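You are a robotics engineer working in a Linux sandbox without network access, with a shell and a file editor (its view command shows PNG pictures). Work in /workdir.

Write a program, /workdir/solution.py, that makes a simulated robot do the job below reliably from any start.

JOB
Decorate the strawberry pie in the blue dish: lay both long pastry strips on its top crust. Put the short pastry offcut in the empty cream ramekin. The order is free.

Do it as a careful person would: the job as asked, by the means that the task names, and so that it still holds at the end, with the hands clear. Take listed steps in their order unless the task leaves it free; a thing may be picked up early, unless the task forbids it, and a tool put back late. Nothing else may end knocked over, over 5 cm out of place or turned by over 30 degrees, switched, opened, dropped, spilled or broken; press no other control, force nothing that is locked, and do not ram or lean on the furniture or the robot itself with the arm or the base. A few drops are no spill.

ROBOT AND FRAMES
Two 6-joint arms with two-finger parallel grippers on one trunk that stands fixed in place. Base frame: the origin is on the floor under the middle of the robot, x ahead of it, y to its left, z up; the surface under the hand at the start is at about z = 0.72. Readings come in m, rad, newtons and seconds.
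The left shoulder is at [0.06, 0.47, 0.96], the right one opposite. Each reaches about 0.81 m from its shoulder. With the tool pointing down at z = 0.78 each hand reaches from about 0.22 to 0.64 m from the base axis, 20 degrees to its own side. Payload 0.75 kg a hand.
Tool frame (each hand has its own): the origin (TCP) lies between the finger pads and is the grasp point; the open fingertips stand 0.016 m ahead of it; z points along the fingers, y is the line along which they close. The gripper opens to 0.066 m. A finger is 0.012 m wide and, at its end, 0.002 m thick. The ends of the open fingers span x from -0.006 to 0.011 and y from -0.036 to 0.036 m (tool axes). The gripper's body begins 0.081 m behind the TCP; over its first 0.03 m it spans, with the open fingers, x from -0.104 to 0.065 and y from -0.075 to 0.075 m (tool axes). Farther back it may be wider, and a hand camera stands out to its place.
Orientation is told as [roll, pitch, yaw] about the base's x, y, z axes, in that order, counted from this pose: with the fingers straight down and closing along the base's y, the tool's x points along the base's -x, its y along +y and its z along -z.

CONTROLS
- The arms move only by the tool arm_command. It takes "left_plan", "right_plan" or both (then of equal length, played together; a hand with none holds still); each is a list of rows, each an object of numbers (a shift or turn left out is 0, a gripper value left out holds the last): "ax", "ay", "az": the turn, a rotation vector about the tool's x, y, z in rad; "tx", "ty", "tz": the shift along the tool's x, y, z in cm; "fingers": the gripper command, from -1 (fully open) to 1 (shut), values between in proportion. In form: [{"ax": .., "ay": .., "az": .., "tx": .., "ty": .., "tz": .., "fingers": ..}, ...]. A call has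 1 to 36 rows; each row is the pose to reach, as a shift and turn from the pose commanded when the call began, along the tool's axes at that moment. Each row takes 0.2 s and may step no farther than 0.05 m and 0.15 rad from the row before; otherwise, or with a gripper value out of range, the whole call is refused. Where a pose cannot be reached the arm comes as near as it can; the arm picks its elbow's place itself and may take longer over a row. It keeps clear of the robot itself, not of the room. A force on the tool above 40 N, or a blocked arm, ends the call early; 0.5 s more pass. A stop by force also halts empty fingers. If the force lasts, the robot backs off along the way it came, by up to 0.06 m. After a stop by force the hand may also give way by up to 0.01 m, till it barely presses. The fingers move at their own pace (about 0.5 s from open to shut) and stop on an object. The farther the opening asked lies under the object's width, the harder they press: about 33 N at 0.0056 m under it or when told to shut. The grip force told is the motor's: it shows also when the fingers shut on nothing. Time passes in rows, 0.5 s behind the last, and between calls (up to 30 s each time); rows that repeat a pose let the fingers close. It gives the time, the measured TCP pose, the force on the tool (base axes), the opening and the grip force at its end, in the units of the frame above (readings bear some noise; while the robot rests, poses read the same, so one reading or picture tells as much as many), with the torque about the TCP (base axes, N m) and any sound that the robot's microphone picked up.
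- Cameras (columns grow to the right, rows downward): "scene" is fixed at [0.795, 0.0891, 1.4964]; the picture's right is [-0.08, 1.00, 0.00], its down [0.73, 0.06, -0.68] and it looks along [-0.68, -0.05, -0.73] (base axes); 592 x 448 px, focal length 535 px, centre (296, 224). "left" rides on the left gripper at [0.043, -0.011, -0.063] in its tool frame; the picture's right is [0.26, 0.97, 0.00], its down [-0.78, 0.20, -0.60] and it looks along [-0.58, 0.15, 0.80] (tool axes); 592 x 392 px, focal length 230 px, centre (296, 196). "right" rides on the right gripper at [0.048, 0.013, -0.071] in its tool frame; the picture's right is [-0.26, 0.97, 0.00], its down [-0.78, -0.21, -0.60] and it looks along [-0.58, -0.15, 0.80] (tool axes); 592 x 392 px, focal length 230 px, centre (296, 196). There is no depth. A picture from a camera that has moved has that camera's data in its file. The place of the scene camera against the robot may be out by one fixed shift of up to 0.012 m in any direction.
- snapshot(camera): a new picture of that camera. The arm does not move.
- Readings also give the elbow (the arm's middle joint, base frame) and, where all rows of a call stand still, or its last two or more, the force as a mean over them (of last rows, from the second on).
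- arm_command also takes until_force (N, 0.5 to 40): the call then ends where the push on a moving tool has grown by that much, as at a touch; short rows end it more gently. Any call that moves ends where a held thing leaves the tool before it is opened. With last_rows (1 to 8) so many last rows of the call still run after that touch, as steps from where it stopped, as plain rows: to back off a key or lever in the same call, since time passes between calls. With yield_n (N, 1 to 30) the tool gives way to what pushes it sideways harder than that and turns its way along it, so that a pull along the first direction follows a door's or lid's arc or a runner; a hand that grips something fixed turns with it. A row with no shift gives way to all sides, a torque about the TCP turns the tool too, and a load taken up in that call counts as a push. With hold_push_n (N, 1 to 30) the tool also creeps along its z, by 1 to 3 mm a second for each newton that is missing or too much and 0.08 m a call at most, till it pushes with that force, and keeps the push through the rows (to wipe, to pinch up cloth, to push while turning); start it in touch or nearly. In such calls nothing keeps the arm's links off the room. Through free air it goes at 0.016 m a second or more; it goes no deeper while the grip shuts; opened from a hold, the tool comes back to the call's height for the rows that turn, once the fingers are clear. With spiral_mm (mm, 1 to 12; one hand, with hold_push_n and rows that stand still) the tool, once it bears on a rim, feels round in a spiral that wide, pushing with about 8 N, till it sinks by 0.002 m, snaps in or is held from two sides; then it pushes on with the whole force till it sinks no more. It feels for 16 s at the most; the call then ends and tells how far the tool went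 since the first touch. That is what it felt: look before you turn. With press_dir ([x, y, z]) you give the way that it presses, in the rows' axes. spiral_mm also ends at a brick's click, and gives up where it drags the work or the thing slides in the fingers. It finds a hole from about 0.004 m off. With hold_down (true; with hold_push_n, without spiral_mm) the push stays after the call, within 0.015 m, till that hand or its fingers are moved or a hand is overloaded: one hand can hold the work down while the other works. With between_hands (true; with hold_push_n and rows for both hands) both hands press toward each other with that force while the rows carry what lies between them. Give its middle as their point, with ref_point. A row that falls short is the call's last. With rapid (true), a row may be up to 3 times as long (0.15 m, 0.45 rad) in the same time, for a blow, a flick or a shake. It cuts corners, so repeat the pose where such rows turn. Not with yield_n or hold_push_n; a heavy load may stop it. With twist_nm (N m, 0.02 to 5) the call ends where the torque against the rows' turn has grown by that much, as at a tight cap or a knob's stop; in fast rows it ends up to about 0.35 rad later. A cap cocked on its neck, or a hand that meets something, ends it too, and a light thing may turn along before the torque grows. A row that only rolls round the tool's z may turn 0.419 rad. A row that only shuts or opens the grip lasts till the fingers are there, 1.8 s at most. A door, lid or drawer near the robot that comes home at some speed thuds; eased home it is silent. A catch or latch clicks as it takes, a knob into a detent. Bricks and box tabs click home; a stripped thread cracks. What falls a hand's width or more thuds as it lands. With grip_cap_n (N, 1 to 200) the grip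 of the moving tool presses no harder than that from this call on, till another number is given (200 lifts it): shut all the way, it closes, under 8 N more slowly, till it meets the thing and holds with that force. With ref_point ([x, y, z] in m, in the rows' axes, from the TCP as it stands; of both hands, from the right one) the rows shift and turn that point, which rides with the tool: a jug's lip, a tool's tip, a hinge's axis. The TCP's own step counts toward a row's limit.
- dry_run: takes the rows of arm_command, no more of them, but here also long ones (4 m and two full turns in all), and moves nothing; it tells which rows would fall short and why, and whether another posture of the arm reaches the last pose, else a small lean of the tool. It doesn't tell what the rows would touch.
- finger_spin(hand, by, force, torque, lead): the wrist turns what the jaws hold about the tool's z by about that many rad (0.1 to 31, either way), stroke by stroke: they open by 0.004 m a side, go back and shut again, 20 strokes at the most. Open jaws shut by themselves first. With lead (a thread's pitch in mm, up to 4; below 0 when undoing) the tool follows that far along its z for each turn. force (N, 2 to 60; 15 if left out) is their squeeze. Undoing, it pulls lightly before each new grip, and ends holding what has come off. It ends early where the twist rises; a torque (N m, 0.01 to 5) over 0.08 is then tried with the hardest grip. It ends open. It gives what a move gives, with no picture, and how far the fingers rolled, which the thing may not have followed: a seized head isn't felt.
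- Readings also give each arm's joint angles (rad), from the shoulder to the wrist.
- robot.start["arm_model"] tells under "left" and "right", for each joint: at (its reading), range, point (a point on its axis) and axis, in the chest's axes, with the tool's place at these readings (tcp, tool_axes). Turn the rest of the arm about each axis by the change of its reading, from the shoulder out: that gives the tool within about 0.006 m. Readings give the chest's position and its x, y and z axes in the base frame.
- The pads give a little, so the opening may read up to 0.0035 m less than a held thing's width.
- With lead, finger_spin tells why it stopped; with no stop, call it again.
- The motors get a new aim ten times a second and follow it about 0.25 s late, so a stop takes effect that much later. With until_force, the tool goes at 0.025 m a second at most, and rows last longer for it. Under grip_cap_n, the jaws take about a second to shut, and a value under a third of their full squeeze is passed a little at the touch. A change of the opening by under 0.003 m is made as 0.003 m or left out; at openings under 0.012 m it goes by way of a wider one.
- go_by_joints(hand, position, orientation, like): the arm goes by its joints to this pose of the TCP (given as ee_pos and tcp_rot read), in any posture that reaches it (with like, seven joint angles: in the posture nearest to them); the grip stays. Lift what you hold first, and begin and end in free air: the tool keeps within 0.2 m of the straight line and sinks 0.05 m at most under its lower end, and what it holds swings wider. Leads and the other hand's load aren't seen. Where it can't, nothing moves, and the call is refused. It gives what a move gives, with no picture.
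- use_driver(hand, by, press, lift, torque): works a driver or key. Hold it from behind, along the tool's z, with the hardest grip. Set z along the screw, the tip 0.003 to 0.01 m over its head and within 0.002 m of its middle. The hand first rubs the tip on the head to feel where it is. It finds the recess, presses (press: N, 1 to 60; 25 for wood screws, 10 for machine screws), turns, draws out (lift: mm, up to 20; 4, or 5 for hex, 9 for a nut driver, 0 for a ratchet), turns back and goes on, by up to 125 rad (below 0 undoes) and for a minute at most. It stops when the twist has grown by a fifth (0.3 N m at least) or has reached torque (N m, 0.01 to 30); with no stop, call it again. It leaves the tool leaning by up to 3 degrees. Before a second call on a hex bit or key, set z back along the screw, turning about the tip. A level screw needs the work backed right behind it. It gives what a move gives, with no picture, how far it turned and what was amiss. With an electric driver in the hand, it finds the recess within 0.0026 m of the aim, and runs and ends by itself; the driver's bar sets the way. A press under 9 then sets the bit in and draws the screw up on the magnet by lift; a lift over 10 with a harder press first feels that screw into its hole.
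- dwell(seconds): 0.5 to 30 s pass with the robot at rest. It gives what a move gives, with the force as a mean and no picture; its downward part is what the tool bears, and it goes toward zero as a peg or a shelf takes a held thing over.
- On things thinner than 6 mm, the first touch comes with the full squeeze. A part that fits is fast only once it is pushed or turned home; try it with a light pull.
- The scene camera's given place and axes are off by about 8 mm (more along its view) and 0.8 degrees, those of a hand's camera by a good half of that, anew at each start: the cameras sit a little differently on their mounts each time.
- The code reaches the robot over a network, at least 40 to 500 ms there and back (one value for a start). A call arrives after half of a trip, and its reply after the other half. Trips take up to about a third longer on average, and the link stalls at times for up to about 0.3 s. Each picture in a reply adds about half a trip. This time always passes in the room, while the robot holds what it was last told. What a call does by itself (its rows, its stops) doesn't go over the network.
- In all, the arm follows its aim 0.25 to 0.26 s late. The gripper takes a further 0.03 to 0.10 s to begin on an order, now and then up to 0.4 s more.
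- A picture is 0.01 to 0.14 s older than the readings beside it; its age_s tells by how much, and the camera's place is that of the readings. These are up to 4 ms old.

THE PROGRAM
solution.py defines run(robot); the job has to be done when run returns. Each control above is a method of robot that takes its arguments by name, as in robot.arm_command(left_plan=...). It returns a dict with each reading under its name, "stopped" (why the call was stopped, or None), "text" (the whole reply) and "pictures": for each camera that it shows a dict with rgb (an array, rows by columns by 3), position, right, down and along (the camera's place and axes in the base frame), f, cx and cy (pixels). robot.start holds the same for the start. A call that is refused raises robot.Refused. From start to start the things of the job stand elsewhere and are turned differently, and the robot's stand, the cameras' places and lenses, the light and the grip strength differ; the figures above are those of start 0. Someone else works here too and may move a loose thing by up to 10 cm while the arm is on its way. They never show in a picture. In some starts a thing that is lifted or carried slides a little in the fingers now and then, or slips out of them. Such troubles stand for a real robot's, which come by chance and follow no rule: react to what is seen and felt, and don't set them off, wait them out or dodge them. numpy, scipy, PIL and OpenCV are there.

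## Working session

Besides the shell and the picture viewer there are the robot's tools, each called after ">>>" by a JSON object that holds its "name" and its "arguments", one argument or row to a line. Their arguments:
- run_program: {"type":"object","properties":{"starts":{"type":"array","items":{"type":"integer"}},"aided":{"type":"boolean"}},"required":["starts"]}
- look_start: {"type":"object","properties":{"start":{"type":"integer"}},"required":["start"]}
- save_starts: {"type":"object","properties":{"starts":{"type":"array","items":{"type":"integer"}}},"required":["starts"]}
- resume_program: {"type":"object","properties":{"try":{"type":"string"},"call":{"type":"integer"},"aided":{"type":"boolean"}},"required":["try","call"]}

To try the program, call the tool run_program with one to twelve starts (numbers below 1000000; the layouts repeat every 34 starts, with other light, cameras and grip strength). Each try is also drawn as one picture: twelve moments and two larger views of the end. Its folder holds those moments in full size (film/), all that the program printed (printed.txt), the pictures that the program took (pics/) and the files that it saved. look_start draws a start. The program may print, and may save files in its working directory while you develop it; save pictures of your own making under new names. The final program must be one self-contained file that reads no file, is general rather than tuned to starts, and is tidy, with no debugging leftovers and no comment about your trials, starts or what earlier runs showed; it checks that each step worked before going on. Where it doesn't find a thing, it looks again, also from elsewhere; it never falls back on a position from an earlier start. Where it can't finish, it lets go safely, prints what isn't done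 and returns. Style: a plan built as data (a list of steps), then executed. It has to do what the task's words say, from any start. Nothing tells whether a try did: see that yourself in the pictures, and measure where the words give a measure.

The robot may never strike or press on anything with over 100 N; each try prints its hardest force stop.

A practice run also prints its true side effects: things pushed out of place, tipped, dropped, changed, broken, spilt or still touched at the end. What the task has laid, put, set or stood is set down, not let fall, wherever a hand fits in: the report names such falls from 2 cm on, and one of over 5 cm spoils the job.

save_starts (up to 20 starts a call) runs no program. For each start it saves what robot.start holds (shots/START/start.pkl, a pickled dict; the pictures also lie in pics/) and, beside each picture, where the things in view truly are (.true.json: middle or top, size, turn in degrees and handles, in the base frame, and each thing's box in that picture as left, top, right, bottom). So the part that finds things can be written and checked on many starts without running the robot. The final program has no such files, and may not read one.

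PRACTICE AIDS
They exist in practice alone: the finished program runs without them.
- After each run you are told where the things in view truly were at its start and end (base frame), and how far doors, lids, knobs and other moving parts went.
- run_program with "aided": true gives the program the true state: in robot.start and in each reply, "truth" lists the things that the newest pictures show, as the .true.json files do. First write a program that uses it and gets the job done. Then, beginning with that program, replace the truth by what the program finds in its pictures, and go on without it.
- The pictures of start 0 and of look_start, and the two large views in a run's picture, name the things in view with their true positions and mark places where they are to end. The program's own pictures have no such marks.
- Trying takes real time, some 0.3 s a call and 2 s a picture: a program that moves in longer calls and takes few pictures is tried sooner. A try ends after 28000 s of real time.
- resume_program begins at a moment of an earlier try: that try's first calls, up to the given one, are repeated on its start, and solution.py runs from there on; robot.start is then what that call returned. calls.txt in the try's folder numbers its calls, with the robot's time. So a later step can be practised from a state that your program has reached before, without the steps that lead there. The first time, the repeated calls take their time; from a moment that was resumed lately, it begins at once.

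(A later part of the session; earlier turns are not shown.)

```bash
cd /workdir && wc -l dev/src/*.py && cat dev/bench.sh dev/build.sh dev/ed.py && cat dev/src/c_job.py
```

```text
   368 dev/src/a_see.py
   255 dev/src/b_arm.py
    51 dev/src/bench.py
    79 dev/src/bn.py
   415 dev/src/c_job.py
     2 dev/src/m.py
    37 dev/src/probe.py
    16 dev/src/v1.py
    23 dev/src/v2.py
    13 dev/src/v3.py
     7 dev/src/v4.py
     8 dev/src/v5.py
    10 dev/src/v6.py
     9 dev/src/v7.py
    25 dev/src/v8.py
    19 dev/src/w1.py
    19 dev/src/w10.py
    23 dev/src/w11.py
    17 dev/src/w12.py
    26 dev/src/w13.py
    38 dev/src/w14.py
    43 dev/src/w15.py
    37 dev/src/w16.py
    20 dev/src/w2.py
    14 dev/src/w3.py
     5 dev/src/w4.py
     6 dev/src/w5.py
    32 dev/src/w6.py
    16 dev/src/w7.py
    14 dev/src/w8.py
    21 dev/src/w9.py
    54 dev/src/x1.py
     7 dev/src/x1a.py
    58 dev/src/x2.py
     3 dev/src/x2a.py
    62 dev/src/x3.py
     3 dev/src/x3a.py
    13 dev/src/x4.py
    32 dev/src/y1.py
    42 dev/src/y2.py
    24 dev/src/y3.py
    32 dev/src/z1.py
    21 dev/src/z_dev.py
  2019 total
#!/bin/bash
cd /workdir/dev/src; cat a_see.py b_arm.py c_job.py $(for f in "$@"; do echo $f.py; done) z_dev.py > /workdir/solution.py; python3 -m py_compile /workdir/solution.py; rm -rf /workdir/__pycache__; date
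#!/bin/bash
cd /workdir/dev/src
cat a_see.py b_arm.py c_job.py > ../core.py
if [ "$1" = final ]; then cp ../core.py /workdir/solution.py; else cat ../core.py z_dev.py > /workdir/solution.py; fi
python3 -m py_compile /workdir/solution.py && wc -l /workdir/solution.py; rm -rf /workdir/__pycache__
def sub(path, old, new):
    s=open(path).read(); assert s.count(old)==1,(path,old[:60],s.count(old)); open(path,'w').write(s.replace(old,new))
def between(path, a, b, new):
    s=open(path).read(); i=s.index(a); j=s.index(b,i) if b else len(s); open(path,'w').write(s[:i]+new+s[j:])
A,B,C='/workdir/dev/src/a_see.py','/workdir/dev/src/b_arm.py','/workdir/dev/src/c_job.py'


# ---------------------------------------------------------------------------------------- steps

GOALS = {"offcut": RAMEKIN, "strip": PIE}
WANTED = {"offcut": 1, "strip": 2}
DELIVERY = ("pinch", "carry_to_goal", "lay_in_goal")
ROUNDS, SETBACKS_PER_PIECE = 14, 4
# Where the left hand looks for what the scene camera does not show; the right hand mirrors it.
LOOKOUTS = np.array([[0.28, 0.14, TABLE + 0.2], [0.28, 0.42, TABLE + 0.2], [0.45, 0.2, TABLE + 0.2]])
HOVER_HEIGHTS = (0.11, 0.04)
APPROACH_OPENING, LEAST_OPENING = 0.026, 0.005
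PINCH_OFFSET = 0.005  # from a strip's middle
UNLOAD = 0.005
SQUEEZE = 0.25  # of the pastry's width; a harder pinch frays it and makes it cling
LEAST_SQUEEZE = 0.0028
SQUEEZE_IN_DENT = 0.0023
LANES = (0.03, -0.03, 0.0, 0.06, -0.06)  # beside the middle of the pie, one for each strip set down
WIPE_FORCES = (2.5, 3, 4, 4, 5, 5, 5, 5)  # newtons; soft food dents under more
WIPE_TURN = 2.7  # from one wipe's direction to the next
# A hanging strip is drawn out flat as it comes down. Each waypoint is (distance from its place,
# height), and grows by LAYING_GROWTH times the pinch's offset from the strip's middle.
LAYING_PATH = np.array([[0.010, 0.041], [-0.001, 0.025], [0.0, 0.016]])
LAYING_GROWTH = np.array([[2.0, 1.45], [1.1, 0.55], [0.0, 0.0]])
UPRIGHT = Stance(0.0, 0.0)


@dataclass(frozen=True)
class Step:
    """One entry of the plan: a method of Job, the hand, and the piece as it lies or is to lie."""
    action: str
    hand: str
    piece: Piece


@dataclass(frozen=True)
class Load:
    """What a hand holds: the piece and the scene as they were, and how far off its middle it is pinched."""
    piece: Piece
    scene: View
    offset: float


def laying_path(xy, floor, stance, offset):
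    """Return the waypoints that lay a strip with its middle at a place, the longer end first."""
    back, height = (LAYING_PATH + abs(offset) * LAYING_GROWTH).T
    return np.column_stack([xy + np.outer(offset - np.sign(offset) * back, direction(stance.heading)), floor + height])


def count_near(piece, others):
    return sum(distance(piece.xy, other.xy) < 0.035 for other in others)


class Job:
    def __init__(self, robot):
        self.robot = robot
        self.arms = {hand: Arm(robot, hand) for hand in SHOULDERS}
        self.scene = View(robot.start["pictures"]["scene"])
        self.vessels = {}
        self.loose = []
        self.bare_table = np.empty((0, 2))
        self.laid = dict.fromkeys(WANTED, 0)
        self.setbacks = dict.fromkeys(WANTED, 0)
        self.lanes = list(LANES)
        self.lane_heading = None

    # ---- surveying

    def look_at_scene(self):
        self.scene = View(self.robot.snapshot(camera="scene")["pictures"]["scene"])
        return self.scene

    def take_in(self, view, area, least_score):
        """Add to the map what a view shows within an area and the map still lacks."""
        for vessel in {PIE, RAMEKIN} - set(self.vessels):
            xy = find_vessel(view, vessel, area, least_score)
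            if xy is not None:
                self.vessels[vessel] = xy
        taken = [(xy, vessel.radius + 0.01) for vessel, xy in self.vessels.items()]
        taken += [(piece.xy, 0.055) for piece in self.loose]
        self.loose += [piece for piece in find_pieces(view, area, 0.001)
                       if piece.clear and all(distance(piece.xy, xy) > radius for xy, radius in taken)]

    def map_is_complete(self):
        missing = sum(WANTED.values()) - sum(self.laid.values())
        return missing == 0 or len(self.vessels) == 2 and len(self.loose) >= missing

    def survey(self):
        """Map the vessels and the loose pastry; the hands look about if something is missing."""
        for arm in self.arms.values():
            arm.travel(arm.home, UPRIGHT, opening=FULL_OPENING)
        strips = [piece for piece in self.loose if piece.kind == "strip"]
        self.vessels, self.loose = {}, []
        self.take_in(self.look_at_scene(), WORK_AREA, 0.45)
        for lookout in LOOKOUTS:
            for hand, arm in self.arms.items():
                if not self.map_is_complete():
                    self.clear_way_for(hand)
                    arm.travel(lookout * np.sign(SHOULDERS[hand]), UPRIGHT)
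                    self.take_in(arm.look(), around(arm.tip[:2] + [0.1, 0], 0.24), 0.6)
        self.name_pieces(strips)
        if self.loose:
            self.bare_table = find_bare_table(self.scene, self.loose[0].xy, 0.004)

    def name_pieces(self, known_strips):
        """Tell the offcut from the strips, and take back the count of any piece that lies loose."""
        largest = sorted(self.loose, key=lambda piece: piece.area)[-sum(WANTED.values()):]
        self.loose = sorted(largest, key=lambda piece: count_near(piece, known_strips) > 0)
        if self.loose:
            signs = (self.loose[0].small, not self.laid["offcut"], len(self.loose) > WANTED["strip"] - self.laid["strip"])
            kinds = ["offcut"] * int(sum(signs) >= 2) + ["strip"] * WANTED["strip"]
            self.loose = [replace(piece, kind=kind) for piece, kind in zip(self.loose, kinds)]
        for kind, wanted in WANTED.items():
            self.laid[kind] = min(self.laid[kind], wanted - sum(piece.kind == kind for piece in self.loose))

    # ---- planning

    def plan(self):
        pieces = [piece for piece in self.loose if self.setbacks[piece.kind] < SETBACKS_PER_PIECE * WANTED[piece.kind]]
        return [step for piece in sorted(pieces, key=lambda piece: self.setbacks[piece.kind]) for step in self.route(piece)]

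    def route(self, piece):
        """Return the easiest steps that take a piece to its goal, or none if there is no way."""
        goal = GOALS[piece.kind]
        if goal not in self.vessels:
            return []
        taking = {hand: gripping_stance(hand, piece, self.vessels).strain for hand in self.arms}
        laying = {hand: best_stance(hand, at_height(self.vessels[goal], goal.floor), self.vessels).strain
                  for hand in self.arms}
        hand = min(self.arms, key=lambda hand: taking[hand] + laying[hand])
        if np.isfinite(taking[hand] + laying[hand]):
            return [Step(action, hand, piece) for action in DELIVERY]
        giver, taker = min(taking, key=taking.get), min(laying, key=laying.get)
        passed = self.passing_place(piece, giver, taker) if np.isfinite(taking[giver] + laying[taker]) else None
        if passed is None:
            return []
        return [Step("pinch", giver, piece), Step("carry_across", giver, passed), Step("lay_on_table", giver, passed),
                *(Step(action, taker, passed) for action in DELIVERY)]

    def passing_place(self, piece, giver, taker):
        """Find how to lay a piece on the bare table so that both hands reach it, above all the taker."""
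        reaches = {hand: distance(self.bare_table, shoulder[:2]) for hand, shoulder in SHOULDERS.items()}
        spots = self.bare_table[np.argsort(np.maximum(reaches[giver] - 0.09, reaches[taker]))[:180:9]]
        options = [replace(piece, xy=xy, angle=angle) for xy in spots for angle in HEADINGS[:len(HEADINGS) // 2]]
        costs = [0.2 * self.laying_stance(giver, option).strain + gripping_stance(taker, option, self.vessels).strain
                 for option in options]
        return options[np.argmin(costs)] if np.isfinite(costs).any() else None

    def laying_stance(self, hand, piece):
        return best_stance(hand, at_height(piece.xy, TABLE), self.vessels, [piece.angle, piece.angle + np.pi])

    # ---- acting

    def execute(self, step):
        try:
            self.clear_way_for(step.hand)
            getattr(self, step.action)(self.arms[step.hand], step.piece)
        except Setback:
            self.setbacks[step.piece.kind] += 1
            raise

    def clear_way_for(self, hand):
        for other, arm in self.arms.items():
            if other != hand and distance(arm.tip, PARKING[other]) > 0.03:
                arm.travel(PARKING[other], UPRIGHT)

    def put_back_loads(self):
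        """Lay whatever the hands still hold back on the table; tell if they are empty then."""
        for arm in 2 * list(self.arms.values()):
            try:
                if arm.load and not self.is_empty_at_source(arm):
                    self.lay_on_table(arm, arm.load.piece)
            except (Setback, self.robot.Refused) as setback:
                print(f"Setback: {setback}.")
        return not any(arm.load for arm in self.arms.values())

    # ---- taking a piece

    def see_piece(self, view, piece, within):
        """Find a piece again: one of its size within that distance, or else any right at its place."""
        def unlike(other):
            return other.small != (piece.kind == "offcut")

        found = [other for other in find_pieces(view, around(piece.xy, within + 0.06), 0.0007)
                 if distance(other.xy, piece.xy) < (min(within, 0.035) if unlike(other) or not other.clear else within)]
        best = min(found, key=lambda other: distance(other.xy, piece.xy) + 0.1 * unlike(other), default=None)
        return best and replace(best, kind=piece.kind)

    def hover_over_piece(self, arm, piece):
        """Come down over a piece by stages, finding it anew each time; return it and the last view."""
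        stage = 0
        for _ in range(7):
            stance = gripping_stance(arm.hand, piece, self.vessels)
            if not np.isfinite(stance.strain):
                raise Setback(f"the {piece.kind} is out of the {arm.hand} hand's reach")
            height = HOVER_HEIGHTS[stage]
            tip = at_height(piece.xy - (height * np.tan(stance.lean) + 0.01) * direction(stance.heading), TABLE + height)
            if stage == 0 or abs(stance.heading - arm.stance.heading) > 0.6:
                arm.travel(tip, stance, opening=APPROACH_OPENING)
            else:
                arm.move(tip, stance, 0.006)
            view = arm.look()
            if stage == 0 and RAMEKIN in self.vessels:
                self.see_vessel(view, RAMEKIN, least_score=0.6)  # the gripper's body has to stay clear of it
            seen = self.see_piece(view, piece, 0.145)
            if seen is None and stage == 0:
                break
            steady = seen is not None and distance(seen.xy, piece.xy) < (0.025 if stage else 0.06)
            piece = seen or piece
            if steady and stage:
                return piece, view
            stage = int(steady)
        raise Setback(f"the {piece.kind} is not where it was")

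    def pinch(self, arm, piece):
        """Pinch a piece across its width, a little tighter with a leaning hand, and anew if it is loose."""
        piece, offset, width = self.straddle(arm, piece)
        tighter = 0.0015 * min(abs(arm.stance.lean - LEVEL_LEAN) / 0.15, 1.0)
        scene = self.look_at_scene()
        opening = width - max(SQUEEZE * width, LEAST_SQUEEZE) - tighter
        for tries_left in reversed(range(3)):
            if arm.squeeze(max(opening, LEAST_OPENING)) or opening < LEAST_OPENING or not tries_left:
                break
            arm.set_opening(APPROACH_OPENING)
            dent = width_at(arm.look(level=False), arm.tip[:2], arm.stance.heading)
            opening = np.clip(dent - SQUEEZE_IN_DENT - tighter, opening - 0.005, opening - 0.001)
        arm.load = Load(piece, scene, offset)

    def straddle(self, arm, piece):
        """Stand the fingers on the table on both sides of a piece.

        Returns the piece as last seen, how far ahead of its middle they stand, and its width there.
        """
        piece, view = self.hover_over_piece(arm, piece)
        ahead = direction(arm.stance.heading)
        offset = 0.0
        if piece.kind == "strip":
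            # Just off the middle, so that one end hangs lower, and away from the gap under it.
            offsets = spread(0.016, 0.001)
            gap = offsets[room_from_gaps(view, piece.xy + offsets[:, None] * ahead).argmin()]
            offset = -np.copysign(PINCH_OFFSET, gap)
        spot = piece.xy + (offset + 0.005 * np.sin(arm.stance.lean)) * ahead
        arm.move(at_height(spot, TABLE + 0.016), within=0.005, pace=0.015)
        close_up = self.see_piece(arm.look(level=False), piece, 0.02) or piece
        spot, width = close_up.section(spot, arm.stance.heading)
        if not arm.lower(spot, TABLE - 0.012) or arm.tip[2] > TABLE + 0.012:
            raise Setback("the fingers did not come to rest on the table")
        arm.command(UNLOAD * UP)  # only takes the weight off the fingers, as the joints are soft
        return piece, offset, width

    # ---- carrying it

    def carry_to_goal(self, arm, piece):
        vessel = GOALS[piece.kind]
        xy, stance = self.place_in(arm, vessel)
        if arm.load.offset:
            tip = laying_path(xy, vessel.floor, stance, arm.load.offset)[0]
        else:
            tip = at_height(xy, vessel.hover)
        self.carry(arm, tip, stance)

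    def carry_across(self, arm, piece):
        self.carry(arm, at_height(piece.xy, BARE_TABLE.hover), self.laying_stance(arm.hand, piece))

    def carry(self, arm, tip, stance):
        """Carry the load to a place, and see that it has come along."""
        piece = arm.load.piece
        arm.swing(tip, stance)
        left_behind = any(other.clear and distance(other.xy, piece.xy) < 0.05
                          for other in find_pieces(self.look_at_scene(), around(piece.xy, 0.11), 0.001))
        if left_behind and self.is_empty_at_source(arm):
            raise Setback(f"the {piece.kind} did not come up")

    def is_empty_at_source(self, arm):
        piece = arm.load.piece
        arm.travel(at_height(piece.xy, BARE_TABLE.hover), gripping_stance(arm.hand, piece, self.vessels))
        return self.is_empty(arm, piece.xy, BARE_TABLE)

    def is_empty(self, arm, xy, vessel):
        """Check, low over a place in a vessel, that nothing of the load's colour hangs from the fingers."""
        upright, over = arm.stance, at_height(xy, vessel.rim + 0.005 + 0.5 * vessel.radius)
        heading = inspection_stance(arm.hand, over, self.vessels, upright.heading, self.bare_table).heading
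        arm.move(over, pace=0.015)
        views = []
        for swing, lean in GLANCES:
            tip = over + at_height((0.008 + 0.36 * vessel.radius) * direction(heading), 0.0)
            arm.move(tip, Stance(heading + swing, lean), 0.008, 0.02)
            views.append(arm.look(level=False))
        if yellow_at_fingers(views, arm.tcp, arm.axes, arm.opening) < arm.load.piece.yellow - 0.08:
            arm.load = None
        arm.move(over, upright, pace=0.025)
        return arm.load is None

    # ---- laying it down

    def see_vessel(self, view, vessel, least_score=0.45):
        """Find a vessel again near its last place; tell if it was there."""
        xy = find_vessel(view, vessel, around(self.vessels[vessel], 0.14), least_score)
        if xy is not None:
            self.vessels[vessel] = xy
        return xy is not None

    def line_up(self, arm, vessel):
        """Close in by sight on the place in a vessel that the next piece gets, with the stance for it."""
        for _ in range(10):
            low = arm.tip[2] < vessel.rim + 0.025
            from_hand = self.see_vessel(arm.look(level=vessel is RAMEKIN and not low), vessel)
            if not from_hand and not self.see_vessel(self.look_at_scene(), vessel) and arm.tip[2] > TRAVEL_HEIGHT - 0.015:
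                raise Setback(f"the {vessel.name} is not where it was")
            xy, stance = self.place_in(arm, vessel)
            off = distance(xy, arm.tip[:2])
            if not from_hand:
                arm.travel(at_height(xy, TRAVEL_HEIGHT), stance)
            elif off > 0.06:
                arm.travel(at_height(xy, vessel.hover), stance)
            elif vessel is PIE or low and off < 0.01:
                return xy, stance
            else:
                arm.move(at_height(xy, vessel.rim + 0.014), stance, 0.006, 0.025)
        raise Setback(f"the {arm.hand} hand did not get over the {vessel.name}")

    def place_in(self, arm, vessel):
        """Return the place and the stance for the next piece; the strips lie side by side."""
        xy, headings = self.vessels[vessel], HEADINGS
        if vessel is PIE:
            if self.lane_heading is None:
                self.lane_heading = self.easiest_stance(arm, at_height(xy, vessel.floor), headings).heading
            xy = xy + self.lanes[0] * direction(self.lane_heading + np.pi / 2)
            headings = self.lane_heading + np.array([0, np.pi])
        return xy, self.easiest_stance(arm, at_height(xy, vessel.floor), headings)

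    def easiest_stance(self, arm, tip, headings):
        stance = best_stance(arm.hand, tip, self.vessels, headings, (wrap(headings - arm.stance.heading) / 1.5) ** 2)
        if not np.isfinite(stance.strain):
            raise Setback(f"the {arm.hand} hand does not reach {np.round(tip, 2)}")
        return stance

    def lay_in_goal(self, arm, piece):
        """Set the load down in its goal, and see that it lies there."""
        vessel, before = GOALS[piece.kind], arm.load.scene
        xy, stance = self.line_up(arm, vessel)
        self.set_down(arm, xy, stance, vessel)
        if vessel is PIE:
            self.lanes.append(self.lanes.pop(0))
            arm.travel(PARKING[arm.hand], UPRIGHT)
            arrived = shows_on_pie(before, self.look_at_scene(), xy)
        else:
            xy, _ = self.line_up(arm, vessel)
            arrived = shows_in_ramekin(arm.look(level=False), xy)
        if not arrived:
            raise Setback(f"the {piece.kind} does not show at the {vessel.name}")
        self.laid[piece.kind] += 1

    def lay_on_table(self, arm, piece):
        """Lay the load on the middle of a slat, as near as can be to how the piece is to lie."""
        if distance(arm.tip[:2], piece.xy) > 0.05 or arm.tip[2] < BARE_TABLE.hover - 0.02:
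            arm.travel(at_height(piece.xy, BARE_TABLE.hover), self.laying_stance(arm.hand, piece))
        places = cells_of(around(piece.xy, 0.028), 0.002).reshape(-1, 2)
        xy = places[(room_from_gaps(arm.look(), places) - 0.2 * distance(places, piece.xy)).argmax()]
        self.set_down(arm, xy, self.laying_stance(arm.hand, replace(piece, xy=xy)), BARE_TABLE)

    def set_down(self, arm, xy, stance, vessel):
        """Lower the load till it lies on a vessel's floor or on the table, and let go of it."""
        floor, offset = vessel.floor, arm.load.offset
        spot = xy + offset * direction(stance.heading)
        if offset:
            first, *others = laying_path(xy, floor, stance, offset)
            arm.move(first, stance, 0.006, 0.02)
            for waypoint in others:
                arm.command(waypoint - arm.tip, pace=0.006)
        elif vessel is BARE_TABLE:
            arm.move(at_height(spot, floor + 0.03), stance, 0.006, 0.02)
        self.lower_into(arm, spot, vessel)
        arm.set_opening(vessel.release)
        self.work_free(arm, spot, vessel)

    def lower_into(self, arm, xy, vessel):
        arm.lower(xy, vessel.floor + 0.006 + 0.005 * abs(np.sin(arm.stance.lean)))
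        if arm.tip[2] > vessel.floor + 0.025:
            raise Setback("the fingers were held up on their way down")

    def work_free(self, arm, xy, vessel):
        """Draw the open fingers away; pastry that clings to them is wiped off where it is to stay."""
        for count, force in enumerate((None, *WIPE_FORCES)):
            if force:
                xy = self.line_up(arm, vessel)[0] if vessel is RAMEKIN else xy
                self.lower_into(arm, xy, vessel)
                arm.wipe(vessel.play * direction(arm.stance.heading + count * WIPE_TURN), force, vessel.floor - 0.008)
            arm.move(at_height(xy, max(vessel.floor + 0.035, vessel.rim + 0.012)), within=0.006, pace=0.01)
            arm.sway(vessel.play)
            if self.is_empty(arm, xy, vessel):
                return
        raise Setback(f"the {arm.load.piece.kind} clings to the fingers")

    def report(self):
        for kind, wanted in WANTED.items():
            if self.laid[kind] < wanted:
                print(f"Not done: {wanted - self.laid[kind]} of {wanted} {kind}(s) not placed at the {GOALS[kind].name}.")


def run(robot):
    job = Job(robot)
    for rounds_left in reversed(range(ROUNDS + 1)):
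        try:
            job.survey()
            plan = job.plan() if rounds_left else []
            if not plan:
                break
            for step in plan:
                job.execute(step)
        except (Setback, robot.Refused) as setback:
            print(f"Setback: {setback}.")
            if not job.put_back_loads():
                break
    job.report()
```

```bash
cd /workdir && cat dev/src/b_arm.py
```

```text
# ------------------------------------------------------------------------------------- reaching

SHOULDERS = {"left": np.array([0.06, 0.47, 0.96]), "right": np.array([0.06, -0.47, 0.96])}
PARKING = {"left": np.array([0.27, 0.40, 0.97]), "right": np.array([0.27, -0.40, 0.97])}
PLATFORM_FRONT, PLATFORM_TOP = 0.18, 0.833
EASY_REACH, FULL_REACH = 0.545, 0.592
LEVEL_LEAN = 0.03  # the finger ends are level at this lean
# In the tool's axes: the wrist, and the outermost corners of the gripper's body.
WRIST = np.array([0.0, 0.0, -0.2])
BODY = np.array([[x, side * y, z] for side in (-1, 1) for x, y, z in (
    (0.03, 0.075, -0.075), (-0.03, 0.075, -0.075), (0.065, 0.025, -0.07), (-0.12, 0.025, -0.081))])
HEADINGS = np.radians(np.arange(0, 360, 10))
LEANS = np.radians(np.arange(-22, 47, 2))
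GLANCES = ((-0.16, 0.7), (0.16, 0.75), (0.0, 0.82))  # turn and lean for seeing the finger ends past a rim
LIFT_OFF = (0.015, 0.04, 0.075, 0.11)  # row by row, gathering speed


@dataclass(frozen=True)
class Stance:
    """How a hand stands: the fingers close across the heading and lean forward along it."""
    heading: float
    lean: float
    strain: float = 0.0


def tool_axes(heading, lean):
    angles = np.stack(np.broadcast_arrays(np.negative(lean), heading), axis=-1)
    return Rotation.from_euler("yz", angles).as_matrix() @ POINTING_DOWN


def bearing(hand, xy):
    offset = np.asarray(xy)[..., :2] - SHOULDERS[hand][:2]
    return np.arctan2(offset[..., 1], offset[..., 0])


def strain(hand, tip, headings, leans, vessels):
    """Rate how hard stances are at a place: 0 is easy, infinite is out of reach or in collision."""
    axes = tool_axes(headings, leans)
    reach = distance(tip + axes @ (WRIST - TIP), SHOULDERS[hand])
    roll = abs(wrap(headings - bearing(hand, tip)))
    body = tip + (BODY - TIP) @ axes.transpose(0, 2, 1)
    room = np.minimum(body[..., 2] - TABLE, np.maximum(body[..., 0] - PLATFORM_FRONT, body[..., 2] - PLATFORM_TOP))
    for vessel, xy in vessels.items():
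        room = np.minimum(room, np.maximum(distance(body[..., :2], xy) - vessel.radius - 0.015,
                                           body[..., 2] - vessel.rim - 0.013))
    room = room.min(axis=1)
    slant = abs(leans - LEVEL_LEAN)  # even a slight one leaves the pinch to the fingers' corners
    cost = (np.maximum(reach - EASY_REACH, 0) / 0.03) ** 2 + 3 * np.tanh(slant / 0.1) + (slant / 0.25) ** 2 \
        + (roll / 2) ** 2 + (np.maximum(0.03 - room, 0) / 0.01) ** 2
    return np.where((reach < FULL_REACH) & (room > 0.004) & (roll < 2.6), cost, np.inf)


def best_stance(hand, tip, vessels, headings=HEADINGS, penalties=0.0, leans=LEANS):
    """Choose the easiest stance at a place from among some headings, each with its penalty."""
    index, leans = grid(np.arange(len(headings)), leans).reshape(-1, 2).T
    headings, penalties = (np.broadcast_to(values, len(headings))[index.astype(int)] for values in (headings, penalties))
    costs = strain(hand, tip, headings, leans, vessels) + penalties
    best, outward = costs.argmin(), bearing(hand, tip)
    return Stance(outward + wrap(headings[best] - outward), leans[best], costs[best])


def gripping_stance(hand, piece, vessels):
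    """Choose the stance for taking a piece across its width; the short offcut allows some skew."""
    skews = np.radians([-20, -10, 0, 10, 20] if piece.kind == "offcut" else [0])
    headings = np.concatenate([piece.angle + skews, piece.angle + np.pi + skews])
    return best_stance(hand, at_height(piece.xy, TABLE), vessels, headings, np.tile((skews / 0.2) ** 2, 2))


def inspection_stance(hand, tip, vessels, heading, bare_table):
    """Choose a stance near a heading in which the camera sees the finger ends against the bare table."""
    background = tip[:2] + 2.5 * (tip[2] - TABLE) * direction(HEADINGS)
    clutter = distance(background[:, None], bare_table).min(axis=1, initial=0.15) / 0.03
    outward = np.maximum(np.cos(HEADINGS - bearing(hand, tip)), 0)  # leaning that way flips the wrist
    penalties = clutter ** 2 + 4 * outward ** 2 + 0.5 * wrap(HEADINGS - heading) ** 2
    return best_stance(hand, tip, vessels, HEADINGS, penalties, [max(lean for _, lean in GLANCES)])


def grip_row(opening):
    return {"fingers": float(1 - 2 * opening / FULL_OPENING)}


class Setback(Exception):
    """A step did not work, so the table has to be surveyed again."""


class Arm:
    """One arm with its hand and camera. The joints are soft, so every move goes by the readings."""

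    def __init__(self, robot, hand):
        self.robot, self.hand = robot, hand
        self.reading = robot.start
        self.error = np.eye(3)
        self.stance = Stance(0.0, 0.0)
        self.home = self.tip
        self.load = None
        shift, quality = fit_camera_mount(View(robot.start["pictures"][hand]), self.tcp, self.axes, self.opening)
        self.mount = shift if quality > 0.35 else np.zeros(3)
        self.look(robot.start["pictures"][hand])

    @property
    def tcp(self):
        return np.array(self.reading[f"{self.hand}_ee_pos"])

    @property
    def read_axes(self):
        return Rotation.from_euler("xyz", self.reading[f"{self.hand}_tcp_rot"]).as_matrix() @ POINTING_DOWN

    @property
    def axes(self):
        """The tool's true axes: the read ones, with the error that the camera has shown."""
        return self.read_axes @ self.error

    @property
    def tip(self):
        return self.tcp + self.axes @ TIP

    @property
    def opening(self):
        return self.reading[f"{self.hand}_gripper_width"]

    @property
    def push(self):
        """The upward force on the fingers, together with the joints' friction."""
        return self.reading[f"{self.hand}_wrist_force"][2]

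    def look(self, picture=None, level=True):
        """Take a picture, and level both it and the tool's axes by the table where that shows."""
        view = View(picture or self.robot.snapshot(camera=self.hand)["pictures"][self.hand])
        view.position += self.read_axes @ self.mount
        view.swing(self.axes @ self.read_axes.T, self.tcp)
        tilt = fit_table_tilt(view) if level else None
        if tilt is not None:
            error = self.read_axes.T @ tilt @ self.axes
            if np.linalg.norm(turn_vector(error)) < 0.16:
                self.error = error
                view.swing(tilt, self.tcp)
        return view

    def play(self, rows):
        """Run rows; soft pastry comes and goes in the grip's sense, so only other stops count."""
        self.reading = self.robot.arm_command(**{f"{self.hand}_plan": rows})
        if self.reading["stopped"] and "left the tool" not in self.reading["stopped"]:
            raise Setback(f"the {self.hand} hand ran into something")

    def row(self, shift, twist=(0, 0, 0), opening=None):
        """Write a shift (base axes) and a turn (tool axes) of the aim as a row."""
        values = np.r_[100 * self.read_axes.T @ shift, twist].tolist()
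        return dict(zip(("tx", "ty", "tz", "ax", "ay", "az"), values), **({} if opening is None else grip_row(opening)))

    def command(self, shift, twist=np.zeros(3), pace=0.03, opening=None):
        """Shift and turn the aim by at most `pace` in each row."""
        count = max(1, np.linalg.norm(shift) / pace, np.linalg.norm(twist) / min(0.14, 5 * pace))
        count = min(int(np.ceil(count)), 36)
        self.play([self.row(share * shift, share * twist, opening) for share in np.arange(1, count + 1) / count])

    def move(self, tip, stance=None, within=0.01, pace=0.03, opening=None):
        """Take the finger ends straight to a place, and make up for what the soft joints leave."""
        stance = stance or self.stance
        if abs(stance.heading - self.stance.heading) > 2.4:
            halfway = Stance((stance.heading + self.stance.heading) / 2, (stance.lean + self.stance.lean) / 2)
            self.move((tip + self.tip) / 2, halfway, 0.05, pace, opening)
        self.stance = stance
        axes = tool_axes(stance.heading, stance.lean)
        for _ in range(4):
            twist = self.error @ turn_vector(self.axes.T @ axes)
            if distance(tip, self.tip) < within and np.linalg.norm(twist) < 0.02 + 2 * within:
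                return
            self.command(tip - axes @ TIP - self.tcp, twist, pace, opening)
        if distance(tip, self.tip) > within + 0.02:
            raise Setback(f"the {self.hand} hand did not get to {np.round(tip, 2)}")

    def rise(self, height, pace=0.03):
        """Draw the hand back along its fingers, but no more than upward, to at least that height."""
        gain = height - self.tip[2]
        if gain > 0.015:
            back = min(gain, 0.08) * np.tan(self.stance.lean) * direction(self.stance.heading)
            self.move(at_height(self.tip[:2] - back, height), within=0.015, pace=pace)

    def travel(self, tip, stance, pace=0.03, opening=None):
        """Go to a place over the top of everything that stands on the table."""
        self.rise(TRAVEL_HEIGHT, pace)
        if distance(tip[:2], self.tip[:2]) > 0.04 or abs(stance.heading - self.stance.heading) > 0.3:
            self.move(at_height(tip[:2], max(tip[2], TRAVEL_HEIGHT)), stance, 0.025, pace, opening)
        self.move(tip, stance, pace=pace, opening=opening)

    def swing(self, tip, stance):
        """Lift a load and carry it to a place in one go, as pastry draws out while it hangs."""
        start, top = self.tip, TRAVEL_HEIGHT - self.tip[2]
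        shift = tip - start
        twist = self.error @ turn_vector(self.axes.T @ tool_axes(stance.heading, stance.lean))
        lifts = [lift for lift in LIFT_OFF if lift < top]
        count = int(np.ceil(max(3, np.linalg.norm(shift[:2]) / 0.042, np.linalg.norm(twist) / 0.13)))
        if abs(stance.heading - self.stance.heading) < 2.4 and count < 30:
            heights = np.r_[np.full(count - 2, top), np.linspace(top, max(shift[2], top - 0.05), 3)[1:]]
            heights[0] = min(top, max(lifts, default=0.0) + 0.025)
            shares = np.arange(1, count + 1) / count
            self.play([self.row(lift * UP) for lift in lifts]
                      + [self.row(at_height(share * shift[:2], height), share * twist) for share, height in zip(shares, heights)])
            if not self.reading["stopped"]:
                self.stance = stance
                return
        self.travel(tip, stance, pace=0.045)

    def lower(self, xy, height):
        """Creep down over a place, to a height or till the fingers are held up; tell if they were."""
        axes = tool_axes(self.stance.heading, self.stance.lean)
        stalls, least = 0, np.inf
        for _ in range(40):
            before = self.tip
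            if before[2] < height + 0.0015:
                break
            sideways = np.clip(0.7 * (xy - before[:2]), -0.004, 0.004) * (stalls == 0)
            down = np.clip(0.6 * (before[2] - max(height, TABLE + 0.003)), 0.002, 0.01)
            self.command(np.r_[sideways, -down], 0.3 * self.error @ turn_vector(self.axes.T @ axes))
            stalls, least = (stalls + 1, least) if before[2] - self.tip[2] < 0.0005 else (0, self.push)
            if stalls >= (2 if self.tip[2] < max(height, TABLE) + 0.007 or self.push > least + 5 else 8):
                return True
        return False

    def set_opening(self, opening):
        for _ in range(2):
            if abs(self.opening - opening) > 0.002:
                self.play([grip_row(opening)] * 2)

    def squeeze(self, opening):
        """Close on pastry, and tell if that went smoothly.

        At its touch the fingers may overshoot and come back, which leaves them loose in the dent.
        They then take longer than a row that stands still, or they do not keep their opening.
        """
        readings = []
        for row in ({}, {}, grip_row(opening), {}, {}):
            self.play([row])
            readings.append((self.reading["time"], self.opening))
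        times, openings = np.transpose(readings)
        still, closing, *waits = np.diff(times)
        return not 0.42 < closing - min(still, *waits) < 3 and np.ptp(openings[2:]) < 0.001

    def sway(self, reach):
        """Swing the hand from side to side as it rises a little, which shakes off pastry that barely clings."""
        sides = (1, 1, -1, -1) * 5 + (0,)
        self.play([self.row(side * reach * self.read_axes[:, 1] + height * UP)
                   for side, height in zip(sides, np.linspace(0, 0.005, len(sides)))])

    def wipe(self, stroke, force, lowest):
        """Creep down till the fingers bear on something with a force, and draw them along it."""
        least = self.push
        for _ in range(16):
            if self.push > least + force or self.tip[2] < lowest:
                break
            self.command(-0.0015 * UP)
            least = min(least, self.push)
        self.command(at_height(stroke, 0.0), pace=0.004)
```

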